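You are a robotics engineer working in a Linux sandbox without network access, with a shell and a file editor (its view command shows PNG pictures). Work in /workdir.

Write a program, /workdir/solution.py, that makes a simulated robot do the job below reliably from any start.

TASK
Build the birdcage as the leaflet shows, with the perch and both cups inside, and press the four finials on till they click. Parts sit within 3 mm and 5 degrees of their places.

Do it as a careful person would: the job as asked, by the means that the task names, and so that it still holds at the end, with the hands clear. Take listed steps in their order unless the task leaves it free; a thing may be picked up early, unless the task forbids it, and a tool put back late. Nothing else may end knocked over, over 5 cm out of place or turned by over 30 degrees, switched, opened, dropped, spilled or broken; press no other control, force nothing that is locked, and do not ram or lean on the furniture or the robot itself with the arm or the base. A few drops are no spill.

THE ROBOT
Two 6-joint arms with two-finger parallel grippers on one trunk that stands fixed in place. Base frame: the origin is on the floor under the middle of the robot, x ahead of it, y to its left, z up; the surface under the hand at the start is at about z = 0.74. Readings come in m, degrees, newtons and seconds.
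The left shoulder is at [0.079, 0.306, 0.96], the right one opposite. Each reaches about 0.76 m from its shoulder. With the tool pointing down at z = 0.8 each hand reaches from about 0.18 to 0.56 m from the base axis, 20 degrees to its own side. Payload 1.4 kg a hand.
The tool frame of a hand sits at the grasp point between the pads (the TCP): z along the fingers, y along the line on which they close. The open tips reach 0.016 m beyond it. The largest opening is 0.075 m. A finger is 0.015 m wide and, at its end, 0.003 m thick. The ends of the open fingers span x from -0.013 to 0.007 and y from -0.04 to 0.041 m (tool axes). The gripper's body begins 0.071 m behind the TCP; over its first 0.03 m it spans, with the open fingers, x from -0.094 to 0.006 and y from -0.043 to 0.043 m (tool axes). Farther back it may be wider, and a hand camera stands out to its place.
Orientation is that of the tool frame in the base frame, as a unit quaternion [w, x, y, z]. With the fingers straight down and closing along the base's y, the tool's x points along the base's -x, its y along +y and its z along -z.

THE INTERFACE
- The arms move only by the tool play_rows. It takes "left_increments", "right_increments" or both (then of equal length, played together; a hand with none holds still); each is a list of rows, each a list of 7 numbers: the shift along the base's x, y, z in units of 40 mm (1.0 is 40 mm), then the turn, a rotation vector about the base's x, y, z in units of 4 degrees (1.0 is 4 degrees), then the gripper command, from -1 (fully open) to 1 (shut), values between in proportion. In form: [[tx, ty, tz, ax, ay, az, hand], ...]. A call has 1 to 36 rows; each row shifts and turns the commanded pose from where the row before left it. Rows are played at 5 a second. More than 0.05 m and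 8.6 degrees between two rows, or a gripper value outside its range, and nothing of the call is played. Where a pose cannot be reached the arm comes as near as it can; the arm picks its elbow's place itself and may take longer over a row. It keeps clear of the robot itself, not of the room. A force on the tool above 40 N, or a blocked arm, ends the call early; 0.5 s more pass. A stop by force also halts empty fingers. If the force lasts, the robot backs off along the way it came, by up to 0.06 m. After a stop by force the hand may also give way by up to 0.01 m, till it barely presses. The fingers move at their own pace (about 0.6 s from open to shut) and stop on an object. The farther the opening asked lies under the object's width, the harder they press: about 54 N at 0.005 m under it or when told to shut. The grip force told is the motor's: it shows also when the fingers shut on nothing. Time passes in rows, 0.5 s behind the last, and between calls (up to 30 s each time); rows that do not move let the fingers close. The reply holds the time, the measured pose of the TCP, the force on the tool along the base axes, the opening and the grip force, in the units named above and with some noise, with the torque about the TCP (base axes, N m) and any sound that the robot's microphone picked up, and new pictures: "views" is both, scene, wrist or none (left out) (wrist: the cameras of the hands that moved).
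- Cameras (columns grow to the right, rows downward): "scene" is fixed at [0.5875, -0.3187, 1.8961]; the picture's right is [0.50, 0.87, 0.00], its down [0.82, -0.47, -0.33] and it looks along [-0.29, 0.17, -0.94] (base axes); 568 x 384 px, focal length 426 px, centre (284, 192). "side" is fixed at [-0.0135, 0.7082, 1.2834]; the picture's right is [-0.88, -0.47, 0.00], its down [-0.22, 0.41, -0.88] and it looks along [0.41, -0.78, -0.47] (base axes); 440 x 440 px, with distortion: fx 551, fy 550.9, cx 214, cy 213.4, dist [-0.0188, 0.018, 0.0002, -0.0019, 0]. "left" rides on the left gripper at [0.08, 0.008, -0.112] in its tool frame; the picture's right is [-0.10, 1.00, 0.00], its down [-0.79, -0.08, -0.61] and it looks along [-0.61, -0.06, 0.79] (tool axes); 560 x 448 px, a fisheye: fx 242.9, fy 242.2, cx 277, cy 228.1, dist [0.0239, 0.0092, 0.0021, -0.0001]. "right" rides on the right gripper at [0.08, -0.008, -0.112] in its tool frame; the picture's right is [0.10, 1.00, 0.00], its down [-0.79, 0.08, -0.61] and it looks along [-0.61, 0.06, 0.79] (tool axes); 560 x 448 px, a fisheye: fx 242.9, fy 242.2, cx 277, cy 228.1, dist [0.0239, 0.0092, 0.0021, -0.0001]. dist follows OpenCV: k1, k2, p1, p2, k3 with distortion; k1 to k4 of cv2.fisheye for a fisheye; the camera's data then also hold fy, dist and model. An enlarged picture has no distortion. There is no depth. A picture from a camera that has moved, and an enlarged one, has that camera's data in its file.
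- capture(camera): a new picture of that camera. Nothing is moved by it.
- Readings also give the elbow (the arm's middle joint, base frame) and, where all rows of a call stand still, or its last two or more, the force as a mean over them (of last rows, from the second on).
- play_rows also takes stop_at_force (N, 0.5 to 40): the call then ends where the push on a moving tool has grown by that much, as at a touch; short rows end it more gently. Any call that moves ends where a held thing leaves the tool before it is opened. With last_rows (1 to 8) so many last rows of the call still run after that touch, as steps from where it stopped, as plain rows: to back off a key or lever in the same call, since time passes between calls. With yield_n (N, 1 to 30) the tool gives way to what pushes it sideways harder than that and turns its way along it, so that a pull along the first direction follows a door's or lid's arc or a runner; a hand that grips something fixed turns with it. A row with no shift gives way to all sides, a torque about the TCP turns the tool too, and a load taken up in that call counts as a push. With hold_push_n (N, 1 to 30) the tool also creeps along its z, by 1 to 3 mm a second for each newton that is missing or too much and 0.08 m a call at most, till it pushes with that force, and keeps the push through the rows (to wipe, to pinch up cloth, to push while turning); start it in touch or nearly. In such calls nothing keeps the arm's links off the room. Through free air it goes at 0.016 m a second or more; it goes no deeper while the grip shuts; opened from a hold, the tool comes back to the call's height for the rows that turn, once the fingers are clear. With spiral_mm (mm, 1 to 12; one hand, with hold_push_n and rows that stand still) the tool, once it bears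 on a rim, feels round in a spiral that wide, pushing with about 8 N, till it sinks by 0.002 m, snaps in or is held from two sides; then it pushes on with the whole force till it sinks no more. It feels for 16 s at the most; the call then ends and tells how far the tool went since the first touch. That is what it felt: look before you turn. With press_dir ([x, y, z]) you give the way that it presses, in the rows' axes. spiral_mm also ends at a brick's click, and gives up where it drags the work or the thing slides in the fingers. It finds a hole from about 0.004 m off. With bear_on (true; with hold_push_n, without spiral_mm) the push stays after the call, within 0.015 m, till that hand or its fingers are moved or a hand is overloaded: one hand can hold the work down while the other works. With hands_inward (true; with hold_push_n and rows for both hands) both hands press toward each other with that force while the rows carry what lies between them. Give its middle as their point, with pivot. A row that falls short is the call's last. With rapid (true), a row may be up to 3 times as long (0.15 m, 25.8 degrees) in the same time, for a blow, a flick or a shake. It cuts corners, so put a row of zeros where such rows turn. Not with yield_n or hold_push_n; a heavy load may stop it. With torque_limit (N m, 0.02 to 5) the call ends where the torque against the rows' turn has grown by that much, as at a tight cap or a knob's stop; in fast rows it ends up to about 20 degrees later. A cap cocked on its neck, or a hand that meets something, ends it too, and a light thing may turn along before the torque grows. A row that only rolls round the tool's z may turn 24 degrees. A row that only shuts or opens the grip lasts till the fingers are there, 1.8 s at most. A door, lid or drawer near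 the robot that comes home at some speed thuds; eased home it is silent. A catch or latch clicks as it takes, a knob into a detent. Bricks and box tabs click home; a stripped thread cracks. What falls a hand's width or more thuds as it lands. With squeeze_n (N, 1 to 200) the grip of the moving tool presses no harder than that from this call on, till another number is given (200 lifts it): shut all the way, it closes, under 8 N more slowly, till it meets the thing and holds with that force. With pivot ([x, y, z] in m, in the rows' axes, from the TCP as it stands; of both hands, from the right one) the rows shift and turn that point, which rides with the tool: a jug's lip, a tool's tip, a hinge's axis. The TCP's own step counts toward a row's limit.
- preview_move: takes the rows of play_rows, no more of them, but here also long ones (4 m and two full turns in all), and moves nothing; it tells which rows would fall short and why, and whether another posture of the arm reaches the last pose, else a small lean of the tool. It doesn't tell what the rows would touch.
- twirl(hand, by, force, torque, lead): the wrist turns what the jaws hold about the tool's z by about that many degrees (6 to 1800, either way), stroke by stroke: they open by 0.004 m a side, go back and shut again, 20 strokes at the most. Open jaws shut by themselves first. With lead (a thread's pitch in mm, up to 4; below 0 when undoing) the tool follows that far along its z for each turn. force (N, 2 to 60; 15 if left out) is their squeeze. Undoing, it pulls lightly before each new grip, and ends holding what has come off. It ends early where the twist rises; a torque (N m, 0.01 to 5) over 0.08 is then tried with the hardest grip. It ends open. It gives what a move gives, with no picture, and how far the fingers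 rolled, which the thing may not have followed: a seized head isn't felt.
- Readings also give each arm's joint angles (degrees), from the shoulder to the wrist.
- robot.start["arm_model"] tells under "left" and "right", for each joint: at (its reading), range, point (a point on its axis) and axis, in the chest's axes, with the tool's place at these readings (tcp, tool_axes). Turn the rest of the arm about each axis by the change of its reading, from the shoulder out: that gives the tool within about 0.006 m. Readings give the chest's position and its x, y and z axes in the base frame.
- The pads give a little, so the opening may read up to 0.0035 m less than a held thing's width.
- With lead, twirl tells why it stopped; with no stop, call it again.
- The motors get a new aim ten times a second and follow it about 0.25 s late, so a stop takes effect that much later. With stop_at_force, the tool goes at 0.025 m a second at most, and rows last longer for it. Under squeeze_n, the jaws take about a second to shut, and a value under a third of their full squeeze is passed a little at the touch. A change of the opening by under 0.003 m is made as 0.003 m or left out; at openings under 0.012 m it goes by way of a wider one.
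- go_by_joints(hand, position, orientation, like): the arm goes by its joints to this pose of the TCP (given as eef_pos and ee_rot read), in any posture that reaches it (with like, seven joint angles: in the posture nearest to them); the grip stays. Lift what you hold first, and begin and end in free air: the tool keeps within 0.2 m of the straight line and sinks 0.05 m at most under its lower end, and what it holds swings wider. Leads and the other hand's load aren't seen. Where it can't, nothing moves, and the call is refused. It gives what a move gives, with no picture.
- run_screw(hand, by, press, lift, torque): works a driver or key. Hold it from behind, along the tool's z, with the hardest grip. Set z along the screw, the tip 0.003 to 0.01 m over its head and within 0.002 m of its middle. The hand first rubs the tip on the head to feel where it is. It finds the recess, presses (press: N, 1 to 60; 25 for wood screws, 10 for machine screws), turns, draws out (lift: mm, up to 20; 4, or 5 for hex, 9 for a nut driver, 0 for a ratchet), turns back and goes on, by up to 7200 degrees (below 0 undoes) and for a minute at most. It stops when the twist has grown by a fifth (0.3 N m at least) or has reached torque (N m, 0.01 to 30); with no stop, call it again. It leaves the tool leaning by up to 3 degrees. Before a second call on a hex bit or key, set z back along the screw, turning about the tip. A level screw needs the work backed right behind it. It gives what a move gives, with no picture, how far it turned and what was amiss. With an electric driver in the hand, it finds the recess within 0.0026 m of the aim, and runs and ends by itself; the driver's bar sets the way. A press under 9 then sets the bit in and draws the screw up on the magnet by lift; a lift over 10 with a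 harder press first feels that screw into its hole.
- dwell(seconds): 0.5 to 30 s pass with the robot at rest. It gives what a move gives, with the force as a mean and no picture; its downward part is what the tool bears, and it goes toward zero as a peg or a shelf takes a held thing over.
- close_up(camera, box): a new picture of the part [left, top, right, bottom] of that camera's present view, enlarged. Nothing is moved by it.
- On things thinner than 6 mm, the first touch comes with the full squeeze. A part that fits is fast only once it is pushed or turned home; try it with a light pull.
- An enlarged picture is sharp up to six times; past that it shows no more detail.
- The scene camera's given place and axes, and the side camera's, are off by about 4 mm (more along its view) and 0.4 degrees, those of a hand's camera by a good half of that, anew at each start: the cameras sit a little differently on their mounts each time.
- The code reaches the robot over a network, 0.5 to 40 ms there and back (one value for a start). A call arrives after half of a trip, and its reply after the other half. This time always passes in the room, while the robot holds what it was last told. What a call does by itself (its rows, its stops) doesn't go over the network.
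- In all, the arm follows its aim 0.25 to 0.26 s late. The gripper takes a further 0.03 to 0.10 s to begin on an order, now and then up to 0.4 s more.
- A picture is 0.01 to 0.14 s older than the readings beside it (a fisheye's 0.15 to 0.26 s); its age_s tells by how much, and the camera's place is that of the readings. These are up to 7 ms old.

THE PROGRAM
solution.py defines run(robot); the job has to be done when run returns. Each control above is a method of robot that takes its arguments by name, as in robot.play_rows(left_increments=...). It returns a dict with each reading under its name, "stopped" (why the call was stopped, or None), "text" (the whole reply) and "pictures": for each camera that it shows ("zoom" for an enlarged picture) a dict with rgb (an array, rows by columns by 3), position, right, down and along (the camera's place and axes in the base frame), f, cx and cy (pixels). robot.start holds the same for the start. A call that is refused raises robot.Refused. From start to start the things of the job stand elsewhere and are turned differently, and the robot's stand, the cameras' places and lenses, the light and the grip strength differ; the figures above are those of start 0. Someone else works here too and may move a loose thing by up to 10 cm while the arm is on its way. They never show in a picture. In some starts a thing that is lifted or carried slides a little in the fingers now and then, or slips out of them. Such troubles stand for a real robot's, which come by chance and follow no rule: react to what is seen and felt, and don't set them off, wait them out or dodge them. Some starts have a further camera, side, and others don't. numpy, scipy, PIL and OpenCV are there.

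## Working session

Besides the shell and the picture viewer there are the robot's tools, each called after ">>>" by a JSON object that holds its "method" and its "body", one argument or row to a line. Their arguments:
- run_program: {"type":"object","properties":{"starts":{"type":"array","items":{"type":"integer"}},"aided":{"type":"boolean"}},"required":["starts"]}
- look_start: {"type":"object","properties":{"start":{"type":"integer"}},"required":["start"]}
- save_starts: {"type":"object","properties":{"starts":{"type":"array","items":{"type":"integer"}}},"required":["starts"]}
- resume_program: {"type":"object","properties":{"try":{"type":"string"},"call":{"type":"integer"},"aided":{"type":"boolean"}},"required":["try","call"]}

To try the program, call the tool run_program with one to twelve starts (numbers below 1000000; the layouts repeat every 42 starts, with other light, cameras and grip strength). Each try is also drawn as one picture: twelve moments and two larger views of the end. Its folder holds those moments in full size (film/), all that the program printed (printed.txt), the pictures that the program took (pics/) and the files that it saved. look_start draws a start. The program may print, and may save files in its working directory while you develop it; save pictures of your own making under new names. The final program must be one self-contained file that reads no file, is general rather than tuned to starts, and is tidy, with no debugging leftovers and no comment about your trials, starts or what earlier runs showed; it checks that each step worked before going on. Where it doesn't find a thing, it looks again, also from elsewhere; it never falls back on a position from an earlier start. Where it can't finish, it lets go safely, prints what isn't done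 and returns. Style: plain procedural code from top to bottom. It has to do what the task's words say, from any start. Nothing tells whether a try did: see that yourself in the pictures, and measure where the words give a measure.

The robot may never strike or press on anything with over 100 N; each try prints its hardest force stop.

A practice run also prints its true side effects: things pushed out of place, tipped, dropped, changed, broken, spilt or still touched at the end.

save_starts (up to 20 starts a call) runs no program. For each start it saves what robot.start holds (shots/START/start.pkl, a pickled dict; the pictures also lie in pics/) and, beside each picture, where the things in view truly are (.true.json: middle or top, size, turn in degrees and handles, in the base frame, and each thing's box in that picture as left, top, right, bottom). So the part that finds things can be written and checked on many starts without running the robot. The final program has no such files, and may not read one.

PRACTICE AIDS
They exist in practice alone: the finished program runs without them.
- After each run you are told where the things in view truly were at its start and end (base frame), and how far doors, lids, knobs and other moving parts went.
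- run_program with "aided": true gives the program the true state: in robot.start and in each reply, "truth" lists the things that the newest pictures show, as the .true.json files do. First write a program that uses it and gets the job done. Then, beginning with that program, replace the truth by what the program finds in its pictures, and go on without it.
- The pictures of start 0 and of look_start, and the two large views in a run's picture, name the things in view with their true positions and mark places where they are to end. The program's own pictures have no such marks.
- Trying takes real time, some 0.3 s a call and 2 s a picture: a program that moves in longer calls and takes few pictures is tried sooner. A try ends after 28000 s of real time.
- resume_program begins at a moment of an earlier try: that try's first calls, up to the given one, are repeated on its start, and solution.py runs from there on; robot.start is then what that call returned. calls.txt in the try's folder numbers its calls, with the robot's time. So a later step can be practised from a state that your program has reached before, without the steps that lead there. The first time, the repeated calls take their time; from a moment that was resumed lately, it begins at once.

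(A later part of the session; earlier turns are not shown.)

```bash
cd /workdir; cat src/40_vision.py src/50_motion.py
```

```text
# ---------------------------------------------------------------- pictures

def camera(picture):
    """A picture with its camera's pose as a matrix."""
    T = np.eye(4)
    u, _, v = np.linalg.svd(np.array([picture['right'], picture['down'], picture['along']]).T)
    T[:3, :3], T[:3, 3] = u @ v, picture['position']
    return dict(picture, T=T, fy=picture.get('fy', picture['f']), model=picture.get('model'), maps={})


def bend(cam, theta):
    return theta * (1 + sum(k * theta ** (2 * i + 2) for i, k in enumerate(cam['dist'])))


def project(cam, points):
    p = (np.asarray(points) - cam['T'][:3, 3]) @ cam['T'][:3, :3]
    if cam['model'] == 'fisheye':
        r = np.hypot(p[..., 0], p[..., 1]) + 1e-12
        xy = p[..., :2] * (bend(cam, np.arctan2(r, p[..., 2])) / r)[..., None]
    else:
        xy = p[..., :2] / np.maximum(p[..., 2:], 1e-4)
        if cam['model'] == 'radial':
            k1, k2, p1, p2, k3 = cam['dist']
            x, y = np.clip(xy[..., 0], -2, 2), np.clip(xy[..., 1], -2, 2)
            r2 = x * x + y * y
            scale = 1 + r2 * (k1 + r2 * (k2 + r2 * k3))
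            xy = np.stack([x * scale + 2 * p1 * x * y + p2 * (r2 + 2 * x * x),
                           y * scale + p1 * (r2 + 2 * y * y) + 2 * p2 * x * y], -1)
    return xy * [cam['f'], cam['fy']] + [cam['cx'] - 0.5, cam['cy'] - 0.5]


def ray(cam, pixels):
    xy = (np.asarray(pixels, float) - [cam['cx'] - 0.5, cam['cy'] - 0.5]) / [cam['f'], cam['fy']]
    r = norm(xy)[..., None] + 1e-12
    theta = np.arctan(r)
    if cam['model'] == 'fisheye':
        theta = r
        for _ in range(6):
            theta = theta * r / bend(cam, theta)
    return np.concatenate([xy / r * np.sin(theta), np.cos(theta)], -1) @ cam['T'][:3, :3].T


def on_level(cam, pixels, z):
    d = ray(cam, pixels)
    return cam['T'][:3, 3] + d * (z - cam['T'][2, 3]) / np.minimum(d[..., 2:], -1e-6)


def in_frame(cam, pixels, border=3):
    rows, columns = cam['rgb'].shape[:2]
    inside = (pixels > border).all(-1) & (pixels < [columns - 1 - border, rows - 1 - border]).all(-1)
    if cam['model'] == 'fisheye':
        inside &= norm(pixels - [cam['cx'], cam['cy']]) < 272 - border
    return inside


def colour_map(cam, colour):
    """How well each pixel fits a material's colour, from 0 to 1."""
    if colour not in cam['maps']:
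        if 'hsv' not in cam['maps']:
            smooth = cv2.GaussianBlur(cam['rgb'].astype(np.float32), (0, 0), 0.8)
            cam['maps']['hsv'] = cv2.cvtColor(smooth / 255, cv2.COLOR_RGB2HSV)
        hue, saturation, value = cv2.split(cam['maps']['hsv'])
        middle, width, soft, least, most, darkest, brightest = HUES[colour]
        fit = np.clip((width - np.abs(wrap(hue - middle, 360))) / soft + 1, 0, 1)
        fit *= np.clip(np.minimum(saturation - least, most - saturation) / 0.1 + 1, 0, 1)
        fit *= np.clip(np.minimum(value / darkest, brightest / (value + 1e-3)) * 2 - 1, 0, 1)
        cam['maps'][colour] = fit.astype(np.float32)
    return cam['maps'][colour]


def toned(cam):
    """The picture on a scale that gives edges in the shade their due."""
    if 'toned' not in cam['maps']:
        cam['maps']['toned'] = cv2.GaussianBlur(np.sqrt(cam['rgb'].astype(np.float32) + 6), (0, 0), 0.7)
    return cam['maps']['toned']


def sample(image, pixels):
    flat = pixels.reshape(len(pixels), -1, 2).astype(np.float32)
    values = cv2.remap(image, flat[..., 0], flat[..., 1], cv2.INTER_LINEAR, borderMode=cv2.BORDER_REPLICATE)
    return values.reshape(pixels.shape[:-1] + image.shape[2:])


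# ---------------------------------------------------------------- fitting shapes to pictures

def hidden(eye, points, bodies, grow=-0.25 * MM):
    """Which points the bodies, as (shape, pose), hide from the eye."""
    result = np.zeros(len(points), bool)
    for part, T in bodies:
        back = inv(T)
        start = apply(back, eye)
        way = apply(back, points) - start
        length2 = (way * way).sum(1)
        for s in part['solids']:
            to = s['middle'] - start
            along = np.clip(way @ to / length2, 0, 1)
            near = np.nonzero((norm(along[:, None] * way - to) < s['radius'] + abs(grow)) & ~result)[0]
            if len(near):
                height = s['planes'][:, :3] @ start + s['planes'][:, 3] - grow - part.get('blur', 0)
                rate = way[near] @ s['planes'][:, :3].T
                t = -height / np.where(np.abs(rate) < 1e-12, 1e-12, rate)
                enter = np.where(rate < 0, t, 0).max(1)
                leave = np.where(rate >= 0, t, 1).min(1)
                result[near] = (enter < leave) & (enter < 1) & (enter > 0)
    return result


def outline_points(eye, part, T):
    """Points of a body's edges that face the eye: place, tangent, way into the material, colour, is-outline."""
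    e = apply(inv(T), eye)
    p, tangent, n1, n2, colour = np.split(part['edges'], [3, 6, 9, 12], 1)
    view = unit(e - p)
    f1, f2 = (view * n1).sum(1), (view * n2).sum(1)
    front, other = np.where((f1 > f2)[:, None], n1, n2), np.where((f1 > f2)[:, None], n2, n1)
    inward = -unit(other - front * (other * front).sum(1, keepdims=True))
    rows = [np.c_[p, tangent, inward, colour, np.minimum(f1, f2) < 0][np.maximum(f1, f2) > 0.08]]
    middle, axis, r, nr, nz, colour = np.split(part['turned'], [3, 6, 7, 8, 9], 1)
    height = ((e - middle) * axis).sum(1, keepdims=True)
    across = e - middle - height * axis
    cosine = (r - nz * height / np.maximum(nr, 1e-6)) / (norm(across)[:, None] + 1e-9)
    sine = np.sqrt(np.maximum(1 - cosine ** 2, 0))
    for sign in (1, -1):
        out = unit(across) * cosine + np.cross(axis, unit(across)) * sine * sign
        p, normal = middle + r * out, nr * out + nz * axis
        rows.append(np.c_[p, unit(np.cross(normal, e - p)), -normal, colour, np.ones(len(p))][sine[:, 0] > 0.1])
    rows = np.vstack(rows)
    rows[:, :3] = apply(T, rows[:, :3])
    rows[:, 3:6], rows[:, 6:9] = rows[:, 3:6] @ T[:3, :3].T, rows[:, 6:9] @ T[:3, :3].T
    return rows


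def expected_edges(cam, bodies, others, twists):
    """Where a picture should show the bodies' edges, and how the twists would move them."""
    eye = cam['T'][:3, 3]
    rows = np.vstack([outline_points(eye, part, T) for part, T in bodies])
    rows = rows[in_frame(cam, project(cam, rows[:, :3]))]
    rows = rows[~hidden(eye, rows[:, :3], bodies + others)]
    p = rows[:, :3]
    pixels = project(cam, p)
    slope = np.stack([project(cam, p + 1e-5 * a) - pixels for a in (X, Y, Z)], -1) / 1e-5
    along = np.einsum('nij,nj->ni', slope, rows[:, 3:6])
    across = unit(along)[:, ::-1] * [1, -1]
    across *= np.sign(np.einsum('nij,nj,ni->n', slope, rows[:, 6:9], across) + 1e-12)[:, None]
    motion = twists[None, :, :3] + np.cross(twists[None, :, 3:], p[:, None])
    keep = norm(along) > 0.2 * np.linalg.norm(slope, axis=(1, 2))
    return {'pixels': pixels[keep], 'across': across[keep], 'colour': rows[keep, 9].astype(int),
            'outer': rows[keep, 10] > 0, 'moves': np.einsum('nij,nmj->nim', slope, motion)[keep], 'points': p[keep]}


def edge_maps(cam, colour, level):
    """For 16 directions, how strong an edge with this colour on its inner side lies near each spot."""
    key = (colour, level)
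    if key not in cam['maps']:
        if level == 0:
            gx, gy = (cv2.Sobel(toned(cam), cv2.CV_32F, *d, scale=0.125) for d in ((1, 0), (0, 1)))
            xx, xy, yy = (gx * gx).sum(-1), (gx * gy).sum(-1), (gy * gy).sum(-1)
            total, fit, maps = xx + yy + 1e-9, colour_map(cam, COLOURS[colour]), []
            broad = np.sqrt(sum((cv2.GaussianBlur(g, (0, 0), 2.5) ** 2).sum(-1) for g in (gx, gy)))
            sharp = np.maximum(np.sqrt(total) - broad, 0) * 1.5
            strength = sharp ** 2 / (sharp ** 2 + FAINT ** 2)
            for c, s in zip(np.cos(np.arange(16) * np.pi / 8), np.sin(np.arange(16) * np.pi / 8)):
                share = (c * c * xx + 2 * c * s * xy + s * s * yy) / total
                inner = np.roll(fit, (-round(2 * s), -round(2 * c)), (0, 1))
                outer = np.roll(fit, (round(2 * s), round(2 * c)), (0, 1))
                share *= share
                maps.append(strength * share * share * (0.1 + inner * (0.9 - 0.3 * outer)))
        else:
            finer = edge_maps(cam, colour, level - 1)
            maps = [cv2.dilate(m, np.ones((2, 2)), anchor=(0, 0))[::2, ::2] for m in finer['sharp']]
        soft = [cv2.GaussianBlur(cv2.dilate(m, np.ones((3, 3))), (0, 0), 0.8) + 0.3 * m for m in maps]
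        cam['maps'][key] = {'sharp': maps, 'soft': np.array(soft)}
    return cam['maps'][key]


def match(cam, e, pick, guesses, level):
    """For each guess of the twists' amounts, how many of the picked edges then lie on the picture's."""
    score = np.zeros(len(guesses))
    for colour in np.unique(e['colour'][pick]):
        k = pick[e['colour'][pick] == colour]
        maps = edge_maps(cam, colour, level)['soft']
        bins = np.round(np.arctan2(e['across'][k, 1], e['across'][k, 0]) / (np.pi / 8)).astype(int) % 16
        u, v = (np.clip((e['pixels'][k, i] + 0.5 + guesses @ e['moves'][k, i].T) / 2 ** level,
                        0, maps.shape[2 - i] - 1).astype(int) for i in (0, 1))
        score += maps[bins, v, u].sum(1)
    return score


def search(views, count=600):
    """The amounts of the twists that lay the expected edges best on the pictures' edges."""
    picks = [RNG.permutation(len(e['pixels']))[:260] for _, e in views]
    moves = np.vstack([np.einsum('ni,nim->nm', e['across'][k], e['moves'][k]) for (_, e), k in zip(views, picks)])
    metric = moves.T @ moves / len(moves)
    size = len(metric)
    top = int(np.clip(np.log2(np.sqrt(np.trace(metric)) / 1.5 + 1e-9), 0, 4))
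    guesses = np.vstack([np.zeros(size), RNG.normal(size=(3 * count, size)) * 1.2])
    for level in [top] + list(range(top, -1, -1)) + [0]:
        score = -0.004 * (guesses ** 2).sum(1)
        score += sum(match(cam, e, pick, guesses, level) for (cam, e), pick in zip(views, picks)) / len(moves)
        best = guesses[np.argsort(-score)[:count // 15]]
        spread = np.linalg.cholesky(inv(metric * size / (1.3 * 2 ** level) ** 2 + 3 * np.eye(size)))
        steps = RNG.normal(size=(count, size)) @ spread.T * RNG.uniform(0.3, 1.2, (count, 1))
        guesses = np.vstack([best, best[(RNG.random(count) ** 2 * len(best)).astype(int)] + steps])
    return best[0]


def measure(cam, e, reach):
    """How far across each expected edge the picture's edge lies (pixels), and how clear it is."""
    steps = np.arange(-reach - 4, reach + 4.1, 0.5)
    along = e['across'][:, ::-1] * [1, -1]
    line = e['pixels'][:, None] + steps[:, None] * e['across'][:, None]
    profile = sum(sample(toned(cam), line + k * along[:, None]) for k in (-2, -1, 0, 1, 2)) / 5
    slope = norm(profile[:, 2:] - profile[:, :-2])
    inner = np.zeros(line.shape[:2])
    for colour in np.unique(e['colour']):
        k = e['colour'] == colour
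        inner[k] = sample(colour_map(cam, COLOURS[colour]), line[k] + 2 * e['across'][k, None])
    a, b, c = slope[:, 5:-7], slope[:, 6:-6], slope[:, 7:-5]
    sharp = np.maximum(b - np.minimum(slope[:, :-12], slope[:, 12:]), 0) * 1.2
    offset = steps[7:-7] + 0.25 * (a - c) / np.minimum(a - 2 * b + c, -1e-9)
    clear = ((b >= a) & (b > c)) * sharp ** 2 / (sharp ** 2 + FAINT ** 2) * (0.25 + 0.75 * inner[:, 7:-7])
    pick = (clear * b ** 0.3 * np.exp(-(steps[7:-7] / reach) ** 2)).argmax(1)
    rows = np.arange(len(pick))
    return np.clip(offset[rows, pick], -reach - 1, reach + 1), clear[rows, pick]


def fit(cams, bodies, twists, others=(), wide=True):
    """Move the bodies together, along the twists, onto their edges in the pictures.

    Gives the motion, the share of the edges that were found, their number and what is still unsure."""
    amounts, size = np.zeros(len(twists)), len(twists)
    result = {'move': np.eye(4), 'share': 0.0, 'count': 0, 'unsure': twists, 'twist': np.zeros(6)}
    for reach in [0] * (2 if wide else 0) + [3, 2, 1.5, 1.5]:
        move = twist(amounts @ twists)
        moved = [(part, move @ T) for part, T in bodies]
        views = [(cam, expected_edges(cam, moved, list(others) + cam.get('screens', []), twists)) for cam in cams]
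        views = [(cam, e) for cam, e in views if len(e['pixels']) > 3]
        if sum(len(e['pixels']) for _, e in views) < 12:
            return result
        if reach == 0:
            scale = 0.35 if amounts.any() else 1.0
            amounts = amounts + scale * search([(cam, dict(e, moves=e['moves'] * scale)) for cam, e in views])
            continue
        offset, clear = np.hstack([measure(cam, e, reach) for cam, e in views])
        moves = np.vstack([np.einsum('ni,nim->nm', e['across'], e['moves']) for _, e in views])
        step = np.zeros(size)
        for width in (reach, reach / 2, reach / 3, reach / 3):
            weight = clear / (1 + ((offset - moves @ step) / width) ** 2) ** 2 / PIXEL_NOISE ** 2
            information = (moves.T * weight) @ moves + np.eye(size)
            step = np.linalg.solve(information, moves.T @ (weight * offset) - amounts)
        amounts = amounts + step
    found = clear * (np.abs(offset - moves @ step) < 0.9)
    return {'move': twist(amounts @ twists), 'share': found.mean(), 'count': len(found), 'twist': amounts @ twists,
            'unsure': np.linalg.cholesky(inv(information)).T @ twists}


# ---------------------------------------------------------------- moving the arms

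ARMS = {}       # per hand: commanded and read pose, grip, load, and the errors of its readings
THINGS = {}     # name -> pose, of all that stands on the table or in the cage

# The errors: joint offsets, a twist of the base, a twist of the tool, and one that holds only nearby.
ERROR_SPREAD = np.r_[np.array([1.5, 2.5, 2.5, 3.5, 2.5, 2.5]) * DEG, [7 * MM] * 3, [0.4 * DEG] * 3,
                     [3 * MM] * 3, [0.7 * DEG] * 3, [1.2 * MM] * 3, [0.3 * DEG] * 3]
PARKED = np.array([60, -30, 110, 70, 0, 0]) * DEG


class Trouble(Exception):
    """A step went wrong and has to be looked at anew."""


def reading(reply, hand):
    T = shift(reply[hand + '_eef_pos'])
    T[:3, :3] = Rotation.from_quat(np.roll(reply[hand + '_ee_rot'], -1)).as_matrix()
    return T


def take_readings(reply):
    for hand, arm in ARMS.items():
        arm.update(read=reading(reply, hand), opening=reply[hand + '_opening'],
                   force=np.array(reply[hand + '_force']))


def true_tool(hand, q=None, error=None):
    """Where the tool really is at these joint readings, by default the present ones."""
    e = ARMS[hand]['error'] if error is None else error
    q = joints(hand, ARMS[hand]['read']) if q is None else q
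    return twist(e[6:12]) @ frames(hand, q + e[:6])[-1] @ twist(e[12:18] + e[18:])


def posture(hand, T):
    """The joint readings that really bring the tool to these poses."""
    e = ARMS[hand]['error']
    return joints(hand, inv(twist(e[6:12])) @ T @ inv(twist(e[12:18] + e[18:]))) - e[:6]


def play(robot, hand, postures, **options):
    """Command the postures, one a row; gives the reason if the robot stopped early."""
    arm, rows = ARMS[hand], []
    for T in frames(hand, np.array(postures))[-1]:
        rows.append([*(T[:3, 3] - arm['aim'][:3, 3]) / 0.04, *rotation_of(T @ inv(arm['aim'])) / (4 * DEG), arm['grip']])
        arm['aim'] = T
    for k in range(0, len(rows), 36):
        reply = robot.play_rows(**{hand + '_increments': np.array(rows[k:k + 36]).tolist()}, **options)
        take_readings(reply)
        arm['heard'] += reply['text']
        if reply['stopped'] or 'out of reach' in reply['text']:
            arm['aim'] = arm['read']
            return reply['stopped'] or 'out of reach'
    return None


def aimed(hand):
    return joints(hand, ARMS[hand]['aim'])


def between(a, b, count):
    """Poses from just after a up to b on the straight line."""
    way = rotation_of(b @ inv(a))
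    return np.array([shift(s * (b[:3, 3] - a[:3, 3])) @ about(a[:3, 3], s * way) @ a
                     for s in (np.arange(count) + 1) / count])


def paced(hand, path, step):
    """Rows along a chain of postures, gentle at both ends."""
    dense = np.vstack([np.linspace(a, b, 30, endpoint=False) for a, b in zip(path, path[1:])] + [path[-1]])
    T = frames(hand, dense)[-1]
    turns = Rotation.from_matrix(T[1:, :3, :3] @ np.swapaxes(T[:-1, :3, :3], 1, 2)).magnitude()
    turns = np.maximum(turns, np.abs(np.diff(dense, axis=0)).max(1))
    cost = np.r_[0, np.cumsum(np.maximum(norm(np.diff(T[:, :3, 3], axis=0)) / step, turns / (7 * DEG)))]
    speeds = [min(1, 0.35 * (k + 1), 0.35 * (count - k)) for count in [int(cost[-1]) + 3] for k in range(count)]
    marks = np.cumsum(speeds) / sum(speeds) * cost[-1]
    return np.stack([np.interp(marks, cost, column) for column in dense.T], 1)


def go(robot, hand, path, step=0.035):
    """Move through free air along a chain of postures."""
    stopped = play(robot, hand, paced(hand, [aimed(hand), *path], step))
    if stopped:
        raise Trouble(f'the {hand} arm was stopped: {stopped}')


def line(robot, hand, T, step=0.015):
    go(robot, hand, posture(hand, between(true_tool(hand, aimed(hand)), T, 6)), step)


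def set_grip(robot, hand, opening, **options):
    ARMS[hand]['grip'] = float(np.clip(1 - 2 * opening / WIDEST, -1, 1))
    return play(robot, hand, [aimed(hand)], **options)


def bodies_of(names):
    return [(shape_of(name), THINGS[name]) for name in names]


def arm_bodies(hand):
    e = ARMS[hand]['error']
    links = frames(hand, joints(hand, ARMS[hand]['read']) + e[:6])
    return [(part, twist(e[6:12]) @ links[k]) for k, part in ARM_BULK.items()]


def other(hand):
    return 'left' if hand == 'right' else 'right'


def obstacles(*but):
    return [TABLE_TOP, TRUNK] + bodies_of(name for name in THINGS if name not in but)


def room_for(hand, q, opening, bodies, load=None):
    """The least gap that the arm and its load, as (name, pose in the tool), leave in each posture."""
    balls = hand_balls(hand, opening)
    if load:
        balls = np.vstack([balls, carried(load[1], part_balls(shape_of(load[0])))])
    e = ARMS[hand]['error']
    return gap(np.concatenate([carried(true_tool(hand, q), balls),
                               carried(twist(e[6:12]), arm_balls(hand, q + e[:6]))], -2), bodies)


def free_path(hand, goal):
    """Postures that lead to the goal clear of everything: straight, or by a way point or two."""
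    arm, start = ARMS[hand], aimed(hand)
    bodies = obstacles() + arm_bodies(other(hand))
    ends = np.array([start, goal])
    end_room, end_place = room_for(hand, ends, arm['opening'], bodies, arm['load']), true_tool(hand, ends)[:, :3, 3]

    def clear(a, b):
        q = np.linspace(a, b, int(np.abs(b - a).max() / (2 * DEG)) + 2)
        away = norm(true_tool(hand, q)[:, None, :3, 3] - end_place)
        need = np.minimum((np.minimum(end_room, end_room * 0.7) - MM + 0.15 * away).min(1), 0.02)
        return all((room_for(hand, q[k], arm['opening'], bodies, arm['load']) > need[k]).all()
                   for k in (slice(2, None, 5), slice(None)) if len(q[k]))

    if clear(start, goal):
        return [goal]
    reached = [[start], [goal]]
    for attempt in range(400):
        side = attempt % 2
        wide = min(attempt / 60, 1.5)
        T = shift(RNG.normal(size=3) * 0.05 * wide + Z * (0.03 + 0.012 * (attempt % 17))) @ true_tool(hand, ends[side])
        way = posture(hand, T) + RNG.normal(size=6) * 0.1 * wide
        if leeway(way) < 0:
            way = ends[side] + (PARKED * [0, 1, 1, 1, 1, 1] - ends[side]) * [0, 1, 1, 1, 1, 0] * RNG.uniform(0.1, 1)
        if clear(ends[side], way):
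            reached[side].append(way)
            for across in reached[1 - side][:1] + reached[1 - side][1:][-3:]:
                if clear(way, across):
                    return [across, way, goal] if side else [way, across, goal]
    raise Trouble(f'the {hand} arm finds no free way')


def travel(robot, hand, goal):
    if np.abs(goal - aimed(hand)).max() > 0.2 * DEG:
        go(robot, hand, free_path(hand, goal), 0.03 if ARMS[hand]['load'] else 0.04)


def park(robot, hand):
    travel(robot, hand, PARKED * [SIDE[hand], 1, 1, 1, 1, 1])
```

```bash
cd /workdir; cat src/55_looking.py src/60_survey.py
```

```text
# ---------------------------------------------------------------- looking with a hand's camera

def enlarged(robot, name, cam, points, least=40):
    """A close-up of a camera's view that holds these points."""
    pixels = project(cam, points)
    rows, columns = cam['rgb'].shape[:2]
    aspect = np.array([columns / rows if name == 'scene' else 1, 1])
    half = min(max((np.ptp(pixels, axis=0) / aspect).max() / 2 + 6, least), rows / 2.7) * aspect
    middle = np.clip((pixels.min(0) + pixels.max(0)) / 2, half, [columns, rows] - half)
    reply = robot.close_up(camera=name, box=[int(v) for v in (*(middle - half), *(middle + half))])
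    return dict(camera(reply['pictures']['zoom']), T=cam['T'], screens=cam['screens'])


def corners_of(bodies):
    return np.vstack([apply(T, s['corners']) for part, T in bodies for s in part['solids']])


def load_bodies(hand):
    load = ARMS[hand]['load']
    return [(shape_of(load[0]), true_tool(hand) @ load[1])] if load else []


def mount(hand, cams):
    """Give pictures of a hand the camera's true place, and the fingers and other arm as screens."""
    arm, tool = ARMS[hand], true_tool(hand)
    fingers = dict(finger_shape(arm['opening'] / MM / 2), blur=1.5 * MM)
    for cam in cams:
        cam.update(T=tool @ arm['mount'], screens=[(fingers, tool)] + arm_bodies(other(hand)))
    return cams


def snapshot(robot, hand):
    cam = camera(robot.capture(camera=hand)['pictures'][hand])
    ARMS[hand]['read'] = cam['T'] @ inv(ARMS[hand]['told mount'])
    return mount(hand, [cam])[0]


def find_mount(hand, picture):
    """Where a hand's camera really sits, from the open fingers in its picture."""
    arm, cam = ARMS[hand], camera(picture)
    arm['told mount'] = cam['T'] = inv(arm['read']) @ cam['T']
    fits = [fit([cam], [(finger_shape(37.45), np.eye(4))], freedom(cam['T'], [2.5] * 3, [0.25] * 3)) for _ in range(3)]
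    arm['mount'] = inv(max(fits, key=lambda f: f['share'])['move']) @ cam['T']


def error_slopes(hand):
    """The twist of the true tool for a unit of each error."""
    e, back = ARMS[hand]['error'], inv(true_tool(hand))
    moves = [true_tool(hand, error=e + 1e-6 * step) @ back for step in np.eye(len(e))]
    return np.array([np.r_[T[:3, 3], T[2, 1], T[0, 2], T[1, 0]] for T in moves]).T / 1e-6


def forget_nearby(hand):
    """What was learnt about the error nearby fades as the arm moves on."""
    arm, q = ARMS[hand], joints(hand, ARMS[hand]['read'])
    keep = np.r_[np.ones(18), [np.exp(-norm(q - arm['looked from']) - 0.01)] * 6]
    arm['error'] = arm['error'] * keep
    arm['doubt'] = arm['doubt'] * np.outer(keep, keep) + np.diag((1 - keep ** 2) * ERROR_SPREAD ** 2)
    arm['looked from'] = q


def locate(hand, cams, names, slack, wide=True, least=0.4):
    """Fit things to a hand's pictures, and share the correction between the arm's errors and their place.

    Slack is how far (mm) the things may have slid on the table, all together."""
    arm = ARMS[hand]
    forget_nearby(hand)
    mount(hand, cams)
    bodies, slopes = bodies_of(names), error_slopes(hand)
    middle = corners_of(bodies).mean(0)
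    size = norm((corners_of(bodies) - middle)[:, :2]).max()
    own = freedom(shift(middle), (slack, slack, 0), (0, 0, min(slack * MM / size / DEG, 15)))
    spread = slopes @ arm['doubt'] @ slopes.T + own.T @ own
    twists = np.linalg.cholesky(spread).T
    screens = [TRUNK] + bodies_of(name for name in THINGS if name not in names) + load_bodies(hand)
    found = fit(cams, bodies, twists, screens, wide)
    for _ in range(2):
        if found['share'] < least + 0.15:
            found = max(found, fit(cams, bodies, twists * 1.5, screens), key=lambda f: f['share'])
    if found['share'] < least:
        return False
    seen = np.linalg.solve(spread, found['twist'])
    slid = twist(own.T @ own @ seen)
    tool = slid @ inv(found['move']) @ true_tool(hand)
    gain = arm['doubt'] @ slopes.T @ inv(spread)
    arm['error'] = arm['error'] - arm['doubt'] @ slopes.T @ seen
    arm['doubt'] = arm['doubt'] - gain @ (spread - found['unsure'].T @ found['unsure']) @ gain.T
    for _ in range(2):
        rest = inv(true_tool(hand)) @ tool
        arm['error'][18:] += np.r_[rest[:3, 3], rotation_of(rest)]
    for name in names:
        THINGS[name] = slid @ THINGS[name]
    mount(hand, cams)
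    return True


def viewpoints(hand, point, distances, room):
    """Clear postures from which the hand looks at a point."""
    poses = [shift(point) @ pointing(yaw, tilt) @ shift(0, 0, -d) for yaw in np.arange(24) * 15 * DEG
             for tilt in np.arange(-15, 50, 15) * DEG for d in distances]
    q = posture(hand, np.array(poses))
    q = q[leeway(q) > 10 * DEG]
    return q[room_for(hand, q, WIDEST, obstacles() + arm_bodies(other(hand))) > room] if len(q) else q


def calibrate(robot, hand, sights):
    """Learn an arm's errors by looking at things whose places are known, from postures far apart."""
    used = []
    for names, slack in sights:
        options = viewpoints(hand, corners_of(bodies_of(names)).mean(0), (0.15, 0.2, 0.25), 0.045)
        options = options[np.abs(options[:, 5]) < 75 * DEG]
        if len(options):
            apart = np.min([norm((options - q) * [1, 1, 1, 1, 1, 0.5]) for q in used], 0) if used else leeway(options)
            travel(robot, hand, options[apart.argmax()])
            if locate(hand, [snapshot(robot, hand)], names, slack):
                used.append(aimed(hand))
    return len(used)


# ---------------------------------------------------------------- finding things from above

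WORK_AREA = ((0.16, 0.76), (-0.8, 0.62))      # in x and in y


def covered(cam, points):
    """Which points are out of the picture, or show behind or in front of a known thing."""
    eye = cam['T'][:3, 3]
    beyond = on_level(cam, project(cam, points), TABLE - MM)
    return ~in_frame(cam, project(cam, points)) | hidden(eye, beyond, [TRUNK] + bodies_of(THINGS) + cam['screens'])


def scan(cam, bodies, yaws, count):
    """The likeliest few places for bodies that are given in a frame standing on the table."""
    size = norm(corners_of(bodies)[:, :2]).max()
    cell, grain = (0.11, 0.005) if size > 0.05 else (0.05, 0.002)
    colours = np.unique(np.hstack([part['edges'][:, 12] for part, _ in bodies])).astype(int)
    fits = np.max([colour_map(cam, COLOURS[c]) for c in colours], 0)
    coloured = on_level(cam, np.argwhere(fits > 0.3)[:, ::-1], TABLE + 0.01)[:, :2]
    shifts = np.array(list(itertools.product(np.arange(-0.55 * cell, 0.55 * cell, grain), repeat=2)))
    found = []
    for middle in itertools.product(*(np.arange(low, high, cell) + cell / 2 for low, high in WORK_AREA)):
        if (np.abs(coloured - middle).max(1) < cell / 2 + size / 4).sum() < (100 if size > 0.05 else 2):
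            continue
        spots = np.c_[shifts + middle, np.full(len(shifts), TABLE + 0.008)]
        free = shifts[~covered(cam, spots)]
        level = int(np.clip(np.log2(grain * cam['f'] / norm(spots[0] - cam['T'][:3, 3])) + 0.6, 0, 3))
        for yaw in yaws if len(free) else []:
            moved = [(part, place(*middle, TABLE, yaw) @ T) for part, T in bodies]
            e = expected_edges(cam, moved, [], np.eye(6)[:2])
            pick = RNG.permutation(len(e['pixels']))[:200]
            if len(pick) > 20:
                score = match(cam, e, pick, free, level) / (len(pick) + 10)
                found.append((score.max(), *(free[score.argmax()] + middle), yaw))
    best = []
    for _, x, y, yaw in sorted(found, reverse=True):
        if len(best) < count and all(np.hypot(x - T[0, 3], y - T[1, 3]) > min(size, 0.04) for T in best):
            best.append(place(x, y, TABLE, yaw))
    return best


def examine(robot, source, cam, guess, variants):
    """Fit each variant of a thing to a close-up round a guess: the best one's share, index and place."""
    bodies = [[(part, guess @ T) for part, T in variant] for variant in variants]
    zoom = enlarged(robot, source, cam, corners_of(sum(bodies, [])), 26)
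    size = norm(corners_of(variants[0])[:, :2]).max()
    ahead = unit(guess[:3, 3] - cam['T'][:3, 3])
    twists = np.vstack([freedom(guess, (4, 4, 0), (0, 0, min(0.3 / size, 20))), np.r_[ahead * 6 * MM, 0, 0, 0]])
    fits = [fit([zoom], variant, twists, [TRUNK] + bodies_of(THINGS)) for variant in bodies]
    k = int(np.argmax([f['share'] for f in fits]))
    T = fits[k]['move'] @ guess
    return fits[k]['share'], k, place(*on_level(cam, project(cam, T[:3, 3]), TABLE)[:2], TABLE, yaw_of(T))


def rests_of(name):
    """The ways a loose thing may lie on the table: the yaws to scan, and the poses to tell apart up close."""
    half = turn(np.pi * Z)
    return {'floor': (np.arange(0, 180, 8), [np.eye(4), half]), 'roof': (np.arange(0, 180, 8), [np.eye(4)]),
            'rack': ([0], [np.eye(4)]), 'leaflet': (np.arange(-15, 16, 5), [np.eye(4)]),
            'finial': (np.arange(0, 360, 45), [turn(a * DEG * Z) @ LYING for a in range(0, 360, 60)] + [np.eye(4)])
            }.get(kind_of(name), ([0], [np.eye(4)]))


def spot(robot, source, cam, names):
    """Look for things of one kind in a picture, and enter those that are found."""
    names = [name for name in names if name not in THINGS]
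    if not names:
        return
    yaws, rests = rests_of(names[0])
    inner = [(shape_of(name), T) for name, T in IN_RACK.items()] if names == ['rack'] else []
    variants = [[(shape_of(names[0]), T)] + inner for T in rests]
    doubtful = []
    for guess in scan(cam, variants[0], np.array(yaws) * DEG, len(names) + 3):
        if names and not covered(cam, guess[None, :3, 3] + 0.008 * Z)[0]:
            share, k, T = examine(robot, source, cam, guess, variants)
            if share > 0.55:
                THINGS[names.pop(0)] = T @ rests[k]
            elif share > 0.35:
                doubtful.append((share, T @ rests[k]))
    for name, (_, T) in zip(names, sorted(doubtful, key=lambda d: -d[0])):
        THINGS[name] = T


def from_above(robot):
    cam = camera(robot.capture(camera='scene')['pictures']['scene'])
    return dict(cam, screens=arm_bodies('left') + arm_bodies('right'))


FINIALS = [f'finial {k}' for k in (1, 2, 3, 4)]


def survey(robot):
    for hand in ARMS:
        park(robot, hand)
    cam = from_above(robot)
    for names in (['floor'], ['roof'], ['leaflet'], ['rack']):
        spot(robot, 'scene', cam, names)
    THINGS.update({name: THINGS['rack'] @ T for name, T in IN_RACK.items()})
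    for names in (['water cup'], FINIALS, ['seed cup']):
        spot(robot, 'scene', cam, names)


def wake(robot):
    THINGS.clear()
    PLACED.clear()
    for hand in SIDE:
        T = reading(robot.start, hand)
        ARMS[hand] = {'aim': T, 'grip': -1.0, 'load': None, 'heard': '', 'error': np.zeros(len(ERROR_SPREAD)),
                      'doubt': np.diag(ERROR_SPREAD ** 2), 'looked from': joints(hand, T)}
    take_readings(robot.start)
    for hand in SIDE:
        find_mount(hand, robot.start['pictures'][hand])
```

```bash
cd /workdir; cat src/70_planning.py src/75_handling.py exp/e2.py
```

```text
# ---------------------------------------------------------------- choosing grasps

ROUND = range(0, 360, 15)
# Per kind: the gripped point, the yaws to grip it from, where the pads meet it (all mm and degrees),
# its width there, the opening to come with, and the squeeze (N).
GRIPS = {'floor': ((0, -28, 20.5), (90, 270), (1, 0, 11), 63, 75, 200),
         'cup': ((0, 0, 22), ROUND, (-2, 0, 6), 36, 56, 10),
         'perch': ((0, 0, 59), (0, 180), (-4, 0, 0), 13, 34, 200),
         'post': ((0, 0, 114), (0, 90, 180, 270), (-4, 0, 0), 20, 38, 200),
         'panel': ((0, 0, 121), (0, 180), (-4, 0, 2), 8, 28, 200),
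         'roof': ((0, 0, 69), ROUND, (-3, 0, 6), 26, 50, 200),
         'finial': ((0, 0, 9), ROUND, (1, 0, 10), 18, 36, 200)}


def grip_of(name):
    point, yaws, pad, width, opening, squeeze = GRIPS[kind_of(name).split()[-1]]
    return {'point': np.array(point) * MM, 'yaws': np.array(yaws) * DEG, 'pad': np.array(pad) * MM,
            'width': width * MM, 'opening': opening * MM, 'squeeze': squeeze}


def grasps_of(name, T):
    """Tool poses in a thing's frame that close level and come from above while it stands at T."""
    grip = grip_of(name)
    grasps = np.array([shift(grip['point']) @ pointing(yaw, tilt) @ shift(-grip['pad'])
                       for yaw in grip['yaws'] for tilt in np.arange(-180, 180, 7.5) * DEG])
    tools = T @ grasps
    return grasps[(np.abs(tools[:, 2, 1]) < 0.13) & (tools[:, 2, 2] < -0.55)]


def ease(hand, tools, height):
    """How well tool poses, and the way up from them, suit an arm; below -5 they cannot be taken."""
    free = np.minimum(leeway(posture(hand, tools)), leeway(posture(hand, shift(height * Z) @ tools)))
    tilt = np.arctan2(-tools[..., 2, 0], -tools[..., 2, 2])
    score = np.minimum(free / (25 * DEG), 1) - 0.5 * (tilt / (45 * DEG) - 0.25) ** 2
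    return np.where((free > 4 * DEG) & (np.abs(tilt) < 56 * DEG), score, -9)


def roominess(hand, tools, height, opening, bodies):
    """The same for the room round the hand."""
    room = np.min([room_for(hand, posture(hand, shift(h * Z) @ tools), opening, bodies)
                   for h in np.linspace(0, height, int(height / 0.03) + 2)], 0)
    return np.where(room > 2.5 * MM, np.minimum(room / (8 * MM), 1), -9)


def plan_move(name, goals, lift, drop, costs=0.0, start=None):
    """The best hand, grasp and goal for lifting a thing by so much and lowering it by so much to a goal."""
    start = THINGS[name] if start is None else start
    goals, opening, plans = np.array(goals), grip_of(name)['opening'], []
    others = obstacles(name)
    for hand in ARMS:
        grasps = grasps_of(name, start)
        grasps = grasps[ease(hand, start @ grasps, lift) > -5]
        if not len(grasps):
            continue
        itself = [] if name == 'floor' else [(shape_of(name), start)]
        taking = ease(hand, start @ grasps, lift) + roominess(hand, start @ grasps, lift, opening, others + itself)
        best = np.argsort(-taking)[:60]
        grasps, taking = grasps[best], taking[best]
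        score = taking + ease(hand, goals[:, None] @ grasps, drop) - np.reshape(costs, (-1, 1))
        for first in range(0, 3000, 300):
            goal, grasp = np.unravel_index(np.argsort(-score, axis=None)[first:first + 300], score.shape)
            if not len(goal) or score[goal[0], grasp[0]] < -4:
                break
            total = score[goal, grasp] + roominess(hand, goals[goal] @ grasps[grasp], drop, opening, others)
            k = total.argmax()
            if total[k] > -4:
                plans.append({'score': total[k], 'hand': hand, 'grasp': grasps[grasp[k]], 'goal': goal[k]})
                break
    return max(plans, key=lambda plan: plan['score'], default=None)


# ---------------------------------------------------------------- taking and setting down

def settle(robot, hand, T, point=(0, 0, 0), tolerance=0.4 * MM, tries=5):
    """Creep to a true tool pose against the joints' friction, till a point of the tool is near enough."""
    want = posture(hand, T)
    for _ in range(tries):
        if norm(apply(true_tool(hand), point) - apply(T, point)) < tolerance:
            break
        play(robot, hand, [aimed(hand) + 0.7 * (want - joints(hand, ARMS[hand]['read']))])


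def nudge(robot, hand, move, step=0.01, **options):
    """Move the commanded pose by a motion of the world, which keeps its lead over the friction."""
    T = true_tool(hand, aimed(hand))
    return play(robot, hand, paced(hand, [aimed(hand), *posture(hand, between(T, move @ T, 4))], step), **options)


def see(robot, hand, names, slack, points=None):
    """Find things with a hand's camera, then more finely in a close-up of some points."""
    cam = snapshot(robot, hand)
    cams = [cam] if points is None else [cam, enlarged(robot, hand, cam, points)]
    return locate(hand, cams, names, slack)


def see_load(hand, cams, slack=1.0):
    """Find how the load sits between the fingers."""
    name, held = ARMS[hand]['load']
    tool = true_tool(hand)
    pads = tool @ shift(grip_of(name)['pad'])
    twists = freedom(pads, np.array([1.5, 0.3, 1.5]) * slack, np.array([0.7, 1.5, 0.7]) * slack)
    found = fit(cams, load_bodies(hand), twists, [TRUNK] + bodies_of(THINGS))
    if found['share'] > 0.35:
        ARMS[hand]['load'] = (name, inv(tool) @ found['move'] @ tool @ held)
    return found['share'] > 0.35


def take(robot, hand, name, grasp, lift):
    """Come down on a thing, looking on the way, grip it and lift it."""
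    arm, grip = ARMS[hand], grip_of(name)
    park(robot, other(hand))
    arm['grip'] = 1 - 2 * grip['opening'] / WIDEST
    small = np.ptp(corners_of(bodies_of([name])), axis=0).max() < 0.06
    travel(robot, hand, posture(hand, shift(0.06 * Z) @ THINGS[name] @ grasp))
    names = [name] + [n for n in ['rack', *IN_RACK] if name in IN_RACK and n in THINGS and n != name and n not in PLACED]
    if not see(robot, hand, names, 2.5, corners_of(bodies_of([name])) if small else None):
        raise Trouble(f'the {name} is not where it was')
    line(robot, hand, shift(0.025 * Z) @ THINGS[name] @ grasp)
    if not see(robot, hand, [name], 1.0, corners_of(bodies_of([name])) if small else None):
        raise Trouble(f'the {name} is not where it was')
    line(robot, hand, THINGS[name] @ grasp, 0.01)
    settle(robot, hand, THINGS[name] @ grasp, tolerance=0.8 * MM, tries=3)
    set_grip(robot, hand, 0, squeeze_n=grip['squeeze'])
    say('grip', name, arm['opening'], off(true_tool(hand), THINGS[name] @ grasp), arm['force'])
    if not -4.5 * MM < arm['opening'] - grip['width'] < 2.5 * MM:
        raise Trouble(f'the {name} is not gripped')
    arm['load'] = (name, inv(grasp))
    del THINGS[name]
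    if nudge(robot, hand, shift(lift * Z)):
        raise Trouble(f'the {name} does not lift')


def let_go(robot, hand, T, rise=0.04):
    """Open the hand, leaving its load at T, and draw it up."""
    arm = ARMS[hand]
    name, arm['load'] = arm['load'][0], None
    THINGS[name] = T
    set_grip(robot, hand, grip_of(name)['opening'], squeeze_n=200)
    nudge(robot, hand, shift(rise * Z), 0.015)


PLACED = []


def sink(hand, goal):
    return (true_tool(hand) @ ARMS[hand]['load'][1])[2, 3] - goal[2, 3]

def put_in(robot, name, seats, entry, lift, tip, mode='spiral'):
    plan = plan_move(name, [THINGS['floor'] @ s for s in seats], lift, entry + 0.02)
    hand, grasp, seat = plan['hand'], plan['grasp'], seats[plan['goal']]
    arm = ARMS[hand]
    say('PLAN', name, hand, round(plan['score'], 2), (posture(hand, THINGS[name] @ grasp) / DEG).round(), (posture(hand, THINGS['floor'] @ seat @ grasp) / DEG).round())
    take(robot, hand, name, grasp, lift)
    cage = ['floor'] + PLACED
    travel(robot, hand, posture(hand, shift((entry + 0.02) * Z) @ THINGS['floor'] @ seat @ grasp))
    for k in range(3):
        cam = snapshot(robot, hand)
        goal = THINGS['floor'] @ seat
        cams = [cam] + ([enlarged(robot, hand, cam, apply(shift(entry * Z) @ goal, tip))] if k else [])
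        locate(hand, cams, cage, 1.0); see_load(hand, cams, 1 if k == 0 else .5)
        goal = THINGS['floor'] @ seat
        T = shift((entry + 0.003) * Z) @ goal @ inv(arm['load'][1])
        point = apply(arm['load'][1], np.mean(tip, 0))
        say('seen off', ((apply(true_tool(hand), point) - apply(T, point)) / MM).round(2), off(true_tool(hand), T), 'load', off(arm['load'][1], inv(grasp)))
        if k == 0: line(robot, hand, T, 0.01)
        for j in range(5):
            settle(robot, hand, T, point, 0.25 * MM, 1)
            say('   settle', ((apply(true_tool(hand), point) - apply(T, point)) / MM).round(2), arm['force'])
            if norm(apply(true_tool(hand), point) - apply(T, point)) < .25 * MM: break
    f0 = arm['force']
    for j in range(4):
        nudge(robot, hand, shift(-0.002 * Z))
        say('   down', ((apply(true_tool(hand), point) - apply(T, point)) / MM).round(2), (arm['force'] - f0).round(1))
    if sink(hand, goal) > entry - 0.002:
        r = play(robot, hand, [aimed(hand)] * 3, hold_push_n=6, spiral_mm=3, press_dir=[0, 0, -1])
        say('   spiral', r, ((apply(true_tool(hand), point) - apply(T, point)) / MM).round(2), (arm['force'] - f0).round(1), DEV['reply']['text'].split('clock')[0])
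        arm['aim'] = arm['read']
    if sink(hand, goal) < entry - 0.002:
        r = nudge(robot, hand, shift(-(sink(hand, goal) + 0.001) * Z), 0.008)
        say('   home', r, off(true_tool(hand) @ arm['load'][1], goal), (arm['force'] - f0).round(1))
    else: say('NOT IN')
    snapshot(robot, hand)
    let_go(robot, hand, goal)
    cam = snapshot(robot, hand)
    locate(hand, [cam], cage, 1.0)
    f = fit([cam], bodies_of([name]), freedom(THINGS[name], (1, 1, 1), (1, 1, 2)), bodies_of(cage))
    PLACED.append(name)

def run(robot):
    wake(robot); survey(robot); show_things()
    R = ['rack'] + list(IN_RACK)
    for hand, sights in (('right', [(['floor'], 2), (['roof'], 2), (['floor'], 2)]), ('left', [(['floor'], 2), (R, 2), (R, 2), (['floor'], 2)])):
        say(hand, calibrate(robot, hand, sights), (ARMS[hand]['error'][:6] / DEG).round(1), (ARMS[hand]['error'][6:] * 1000).round(0))
        if hand == 'right': park(robot, hand)
    goals = [place(0.315, -0.045, TABLE, a * DEG) for a in (-15, 165)]
    plan = plan_move('floor', goals, 0.04, 0.04); hand = plan['hand']; say('PLAN', plan['hand'], plan['score'])
    take(robot, hand, 'floor', plan['grasp'], 0.04)
    see_load(hand, [snapshot(robot, hand)])
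    goal = goals[plan['goal']]
    travel(robot, hand, posture(hand, shift(0.04 * Z) @ goal @ inv(ARMS[hand]['load'][1])))
    see_load(hand, [snapshot(robot, hand)])
    say('floor', off(true_tool(hand), true_tool(hand, aimed(hand))), ARMS[hand]['force'])
    line(robot, hand, goal @ inv(ARMS[hand]['load'][1]), 0.008)
    say('floor', off(true_tool(hand), true_tool(hand, aimed(hand))), ARMS[hand]['force'])
    let_go(robot, hand, goal)
    see(robot, hand, ['floor'], 3)
    sq = np.array([(x, y, 0) for x in (-1, 1) for y in (-1, 1)]) * MM
    for name, (x, y) in RECESSES.items():
        put_in(robot, name, [place(x * MM, y * MM, .015, a * DEG) for a in ROUND], .009, .04, sq * 20)
    put_in(robot, 'perch', [place(0, .018, .024, a) for a in (0, np.pi)], .015, .03, sq * 9 - .015 * Z)
    free = [0, 1, 2, 3]
    for name in ('post 2', 'post 1', 'post 3', 'post 4'):
        seats = [place(CORNERS[i][0] * MM, CORNERS[i][1] * MM, .024, i * 90 * DEG) for i in free]
        put_in(robot, name, seats, .016, .03, sq * 10 - .016 * Z)
        free.pop(int(np.argmin([norm((THINGS['floor'] @ s - THINGS[name])[:3, 3]) for s in seats])))
    for name, seat, w in (('long panel', place(0, .065, .024), 84), ('short panel 1', place(.09, 0, .024, 90 * DEG), 60)):
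        put_in(robot, name, [seat, seat @ turn(np.pi * Z)], .130, .135, sq * [w, 4, 0])
    park(robot, 'left')
```

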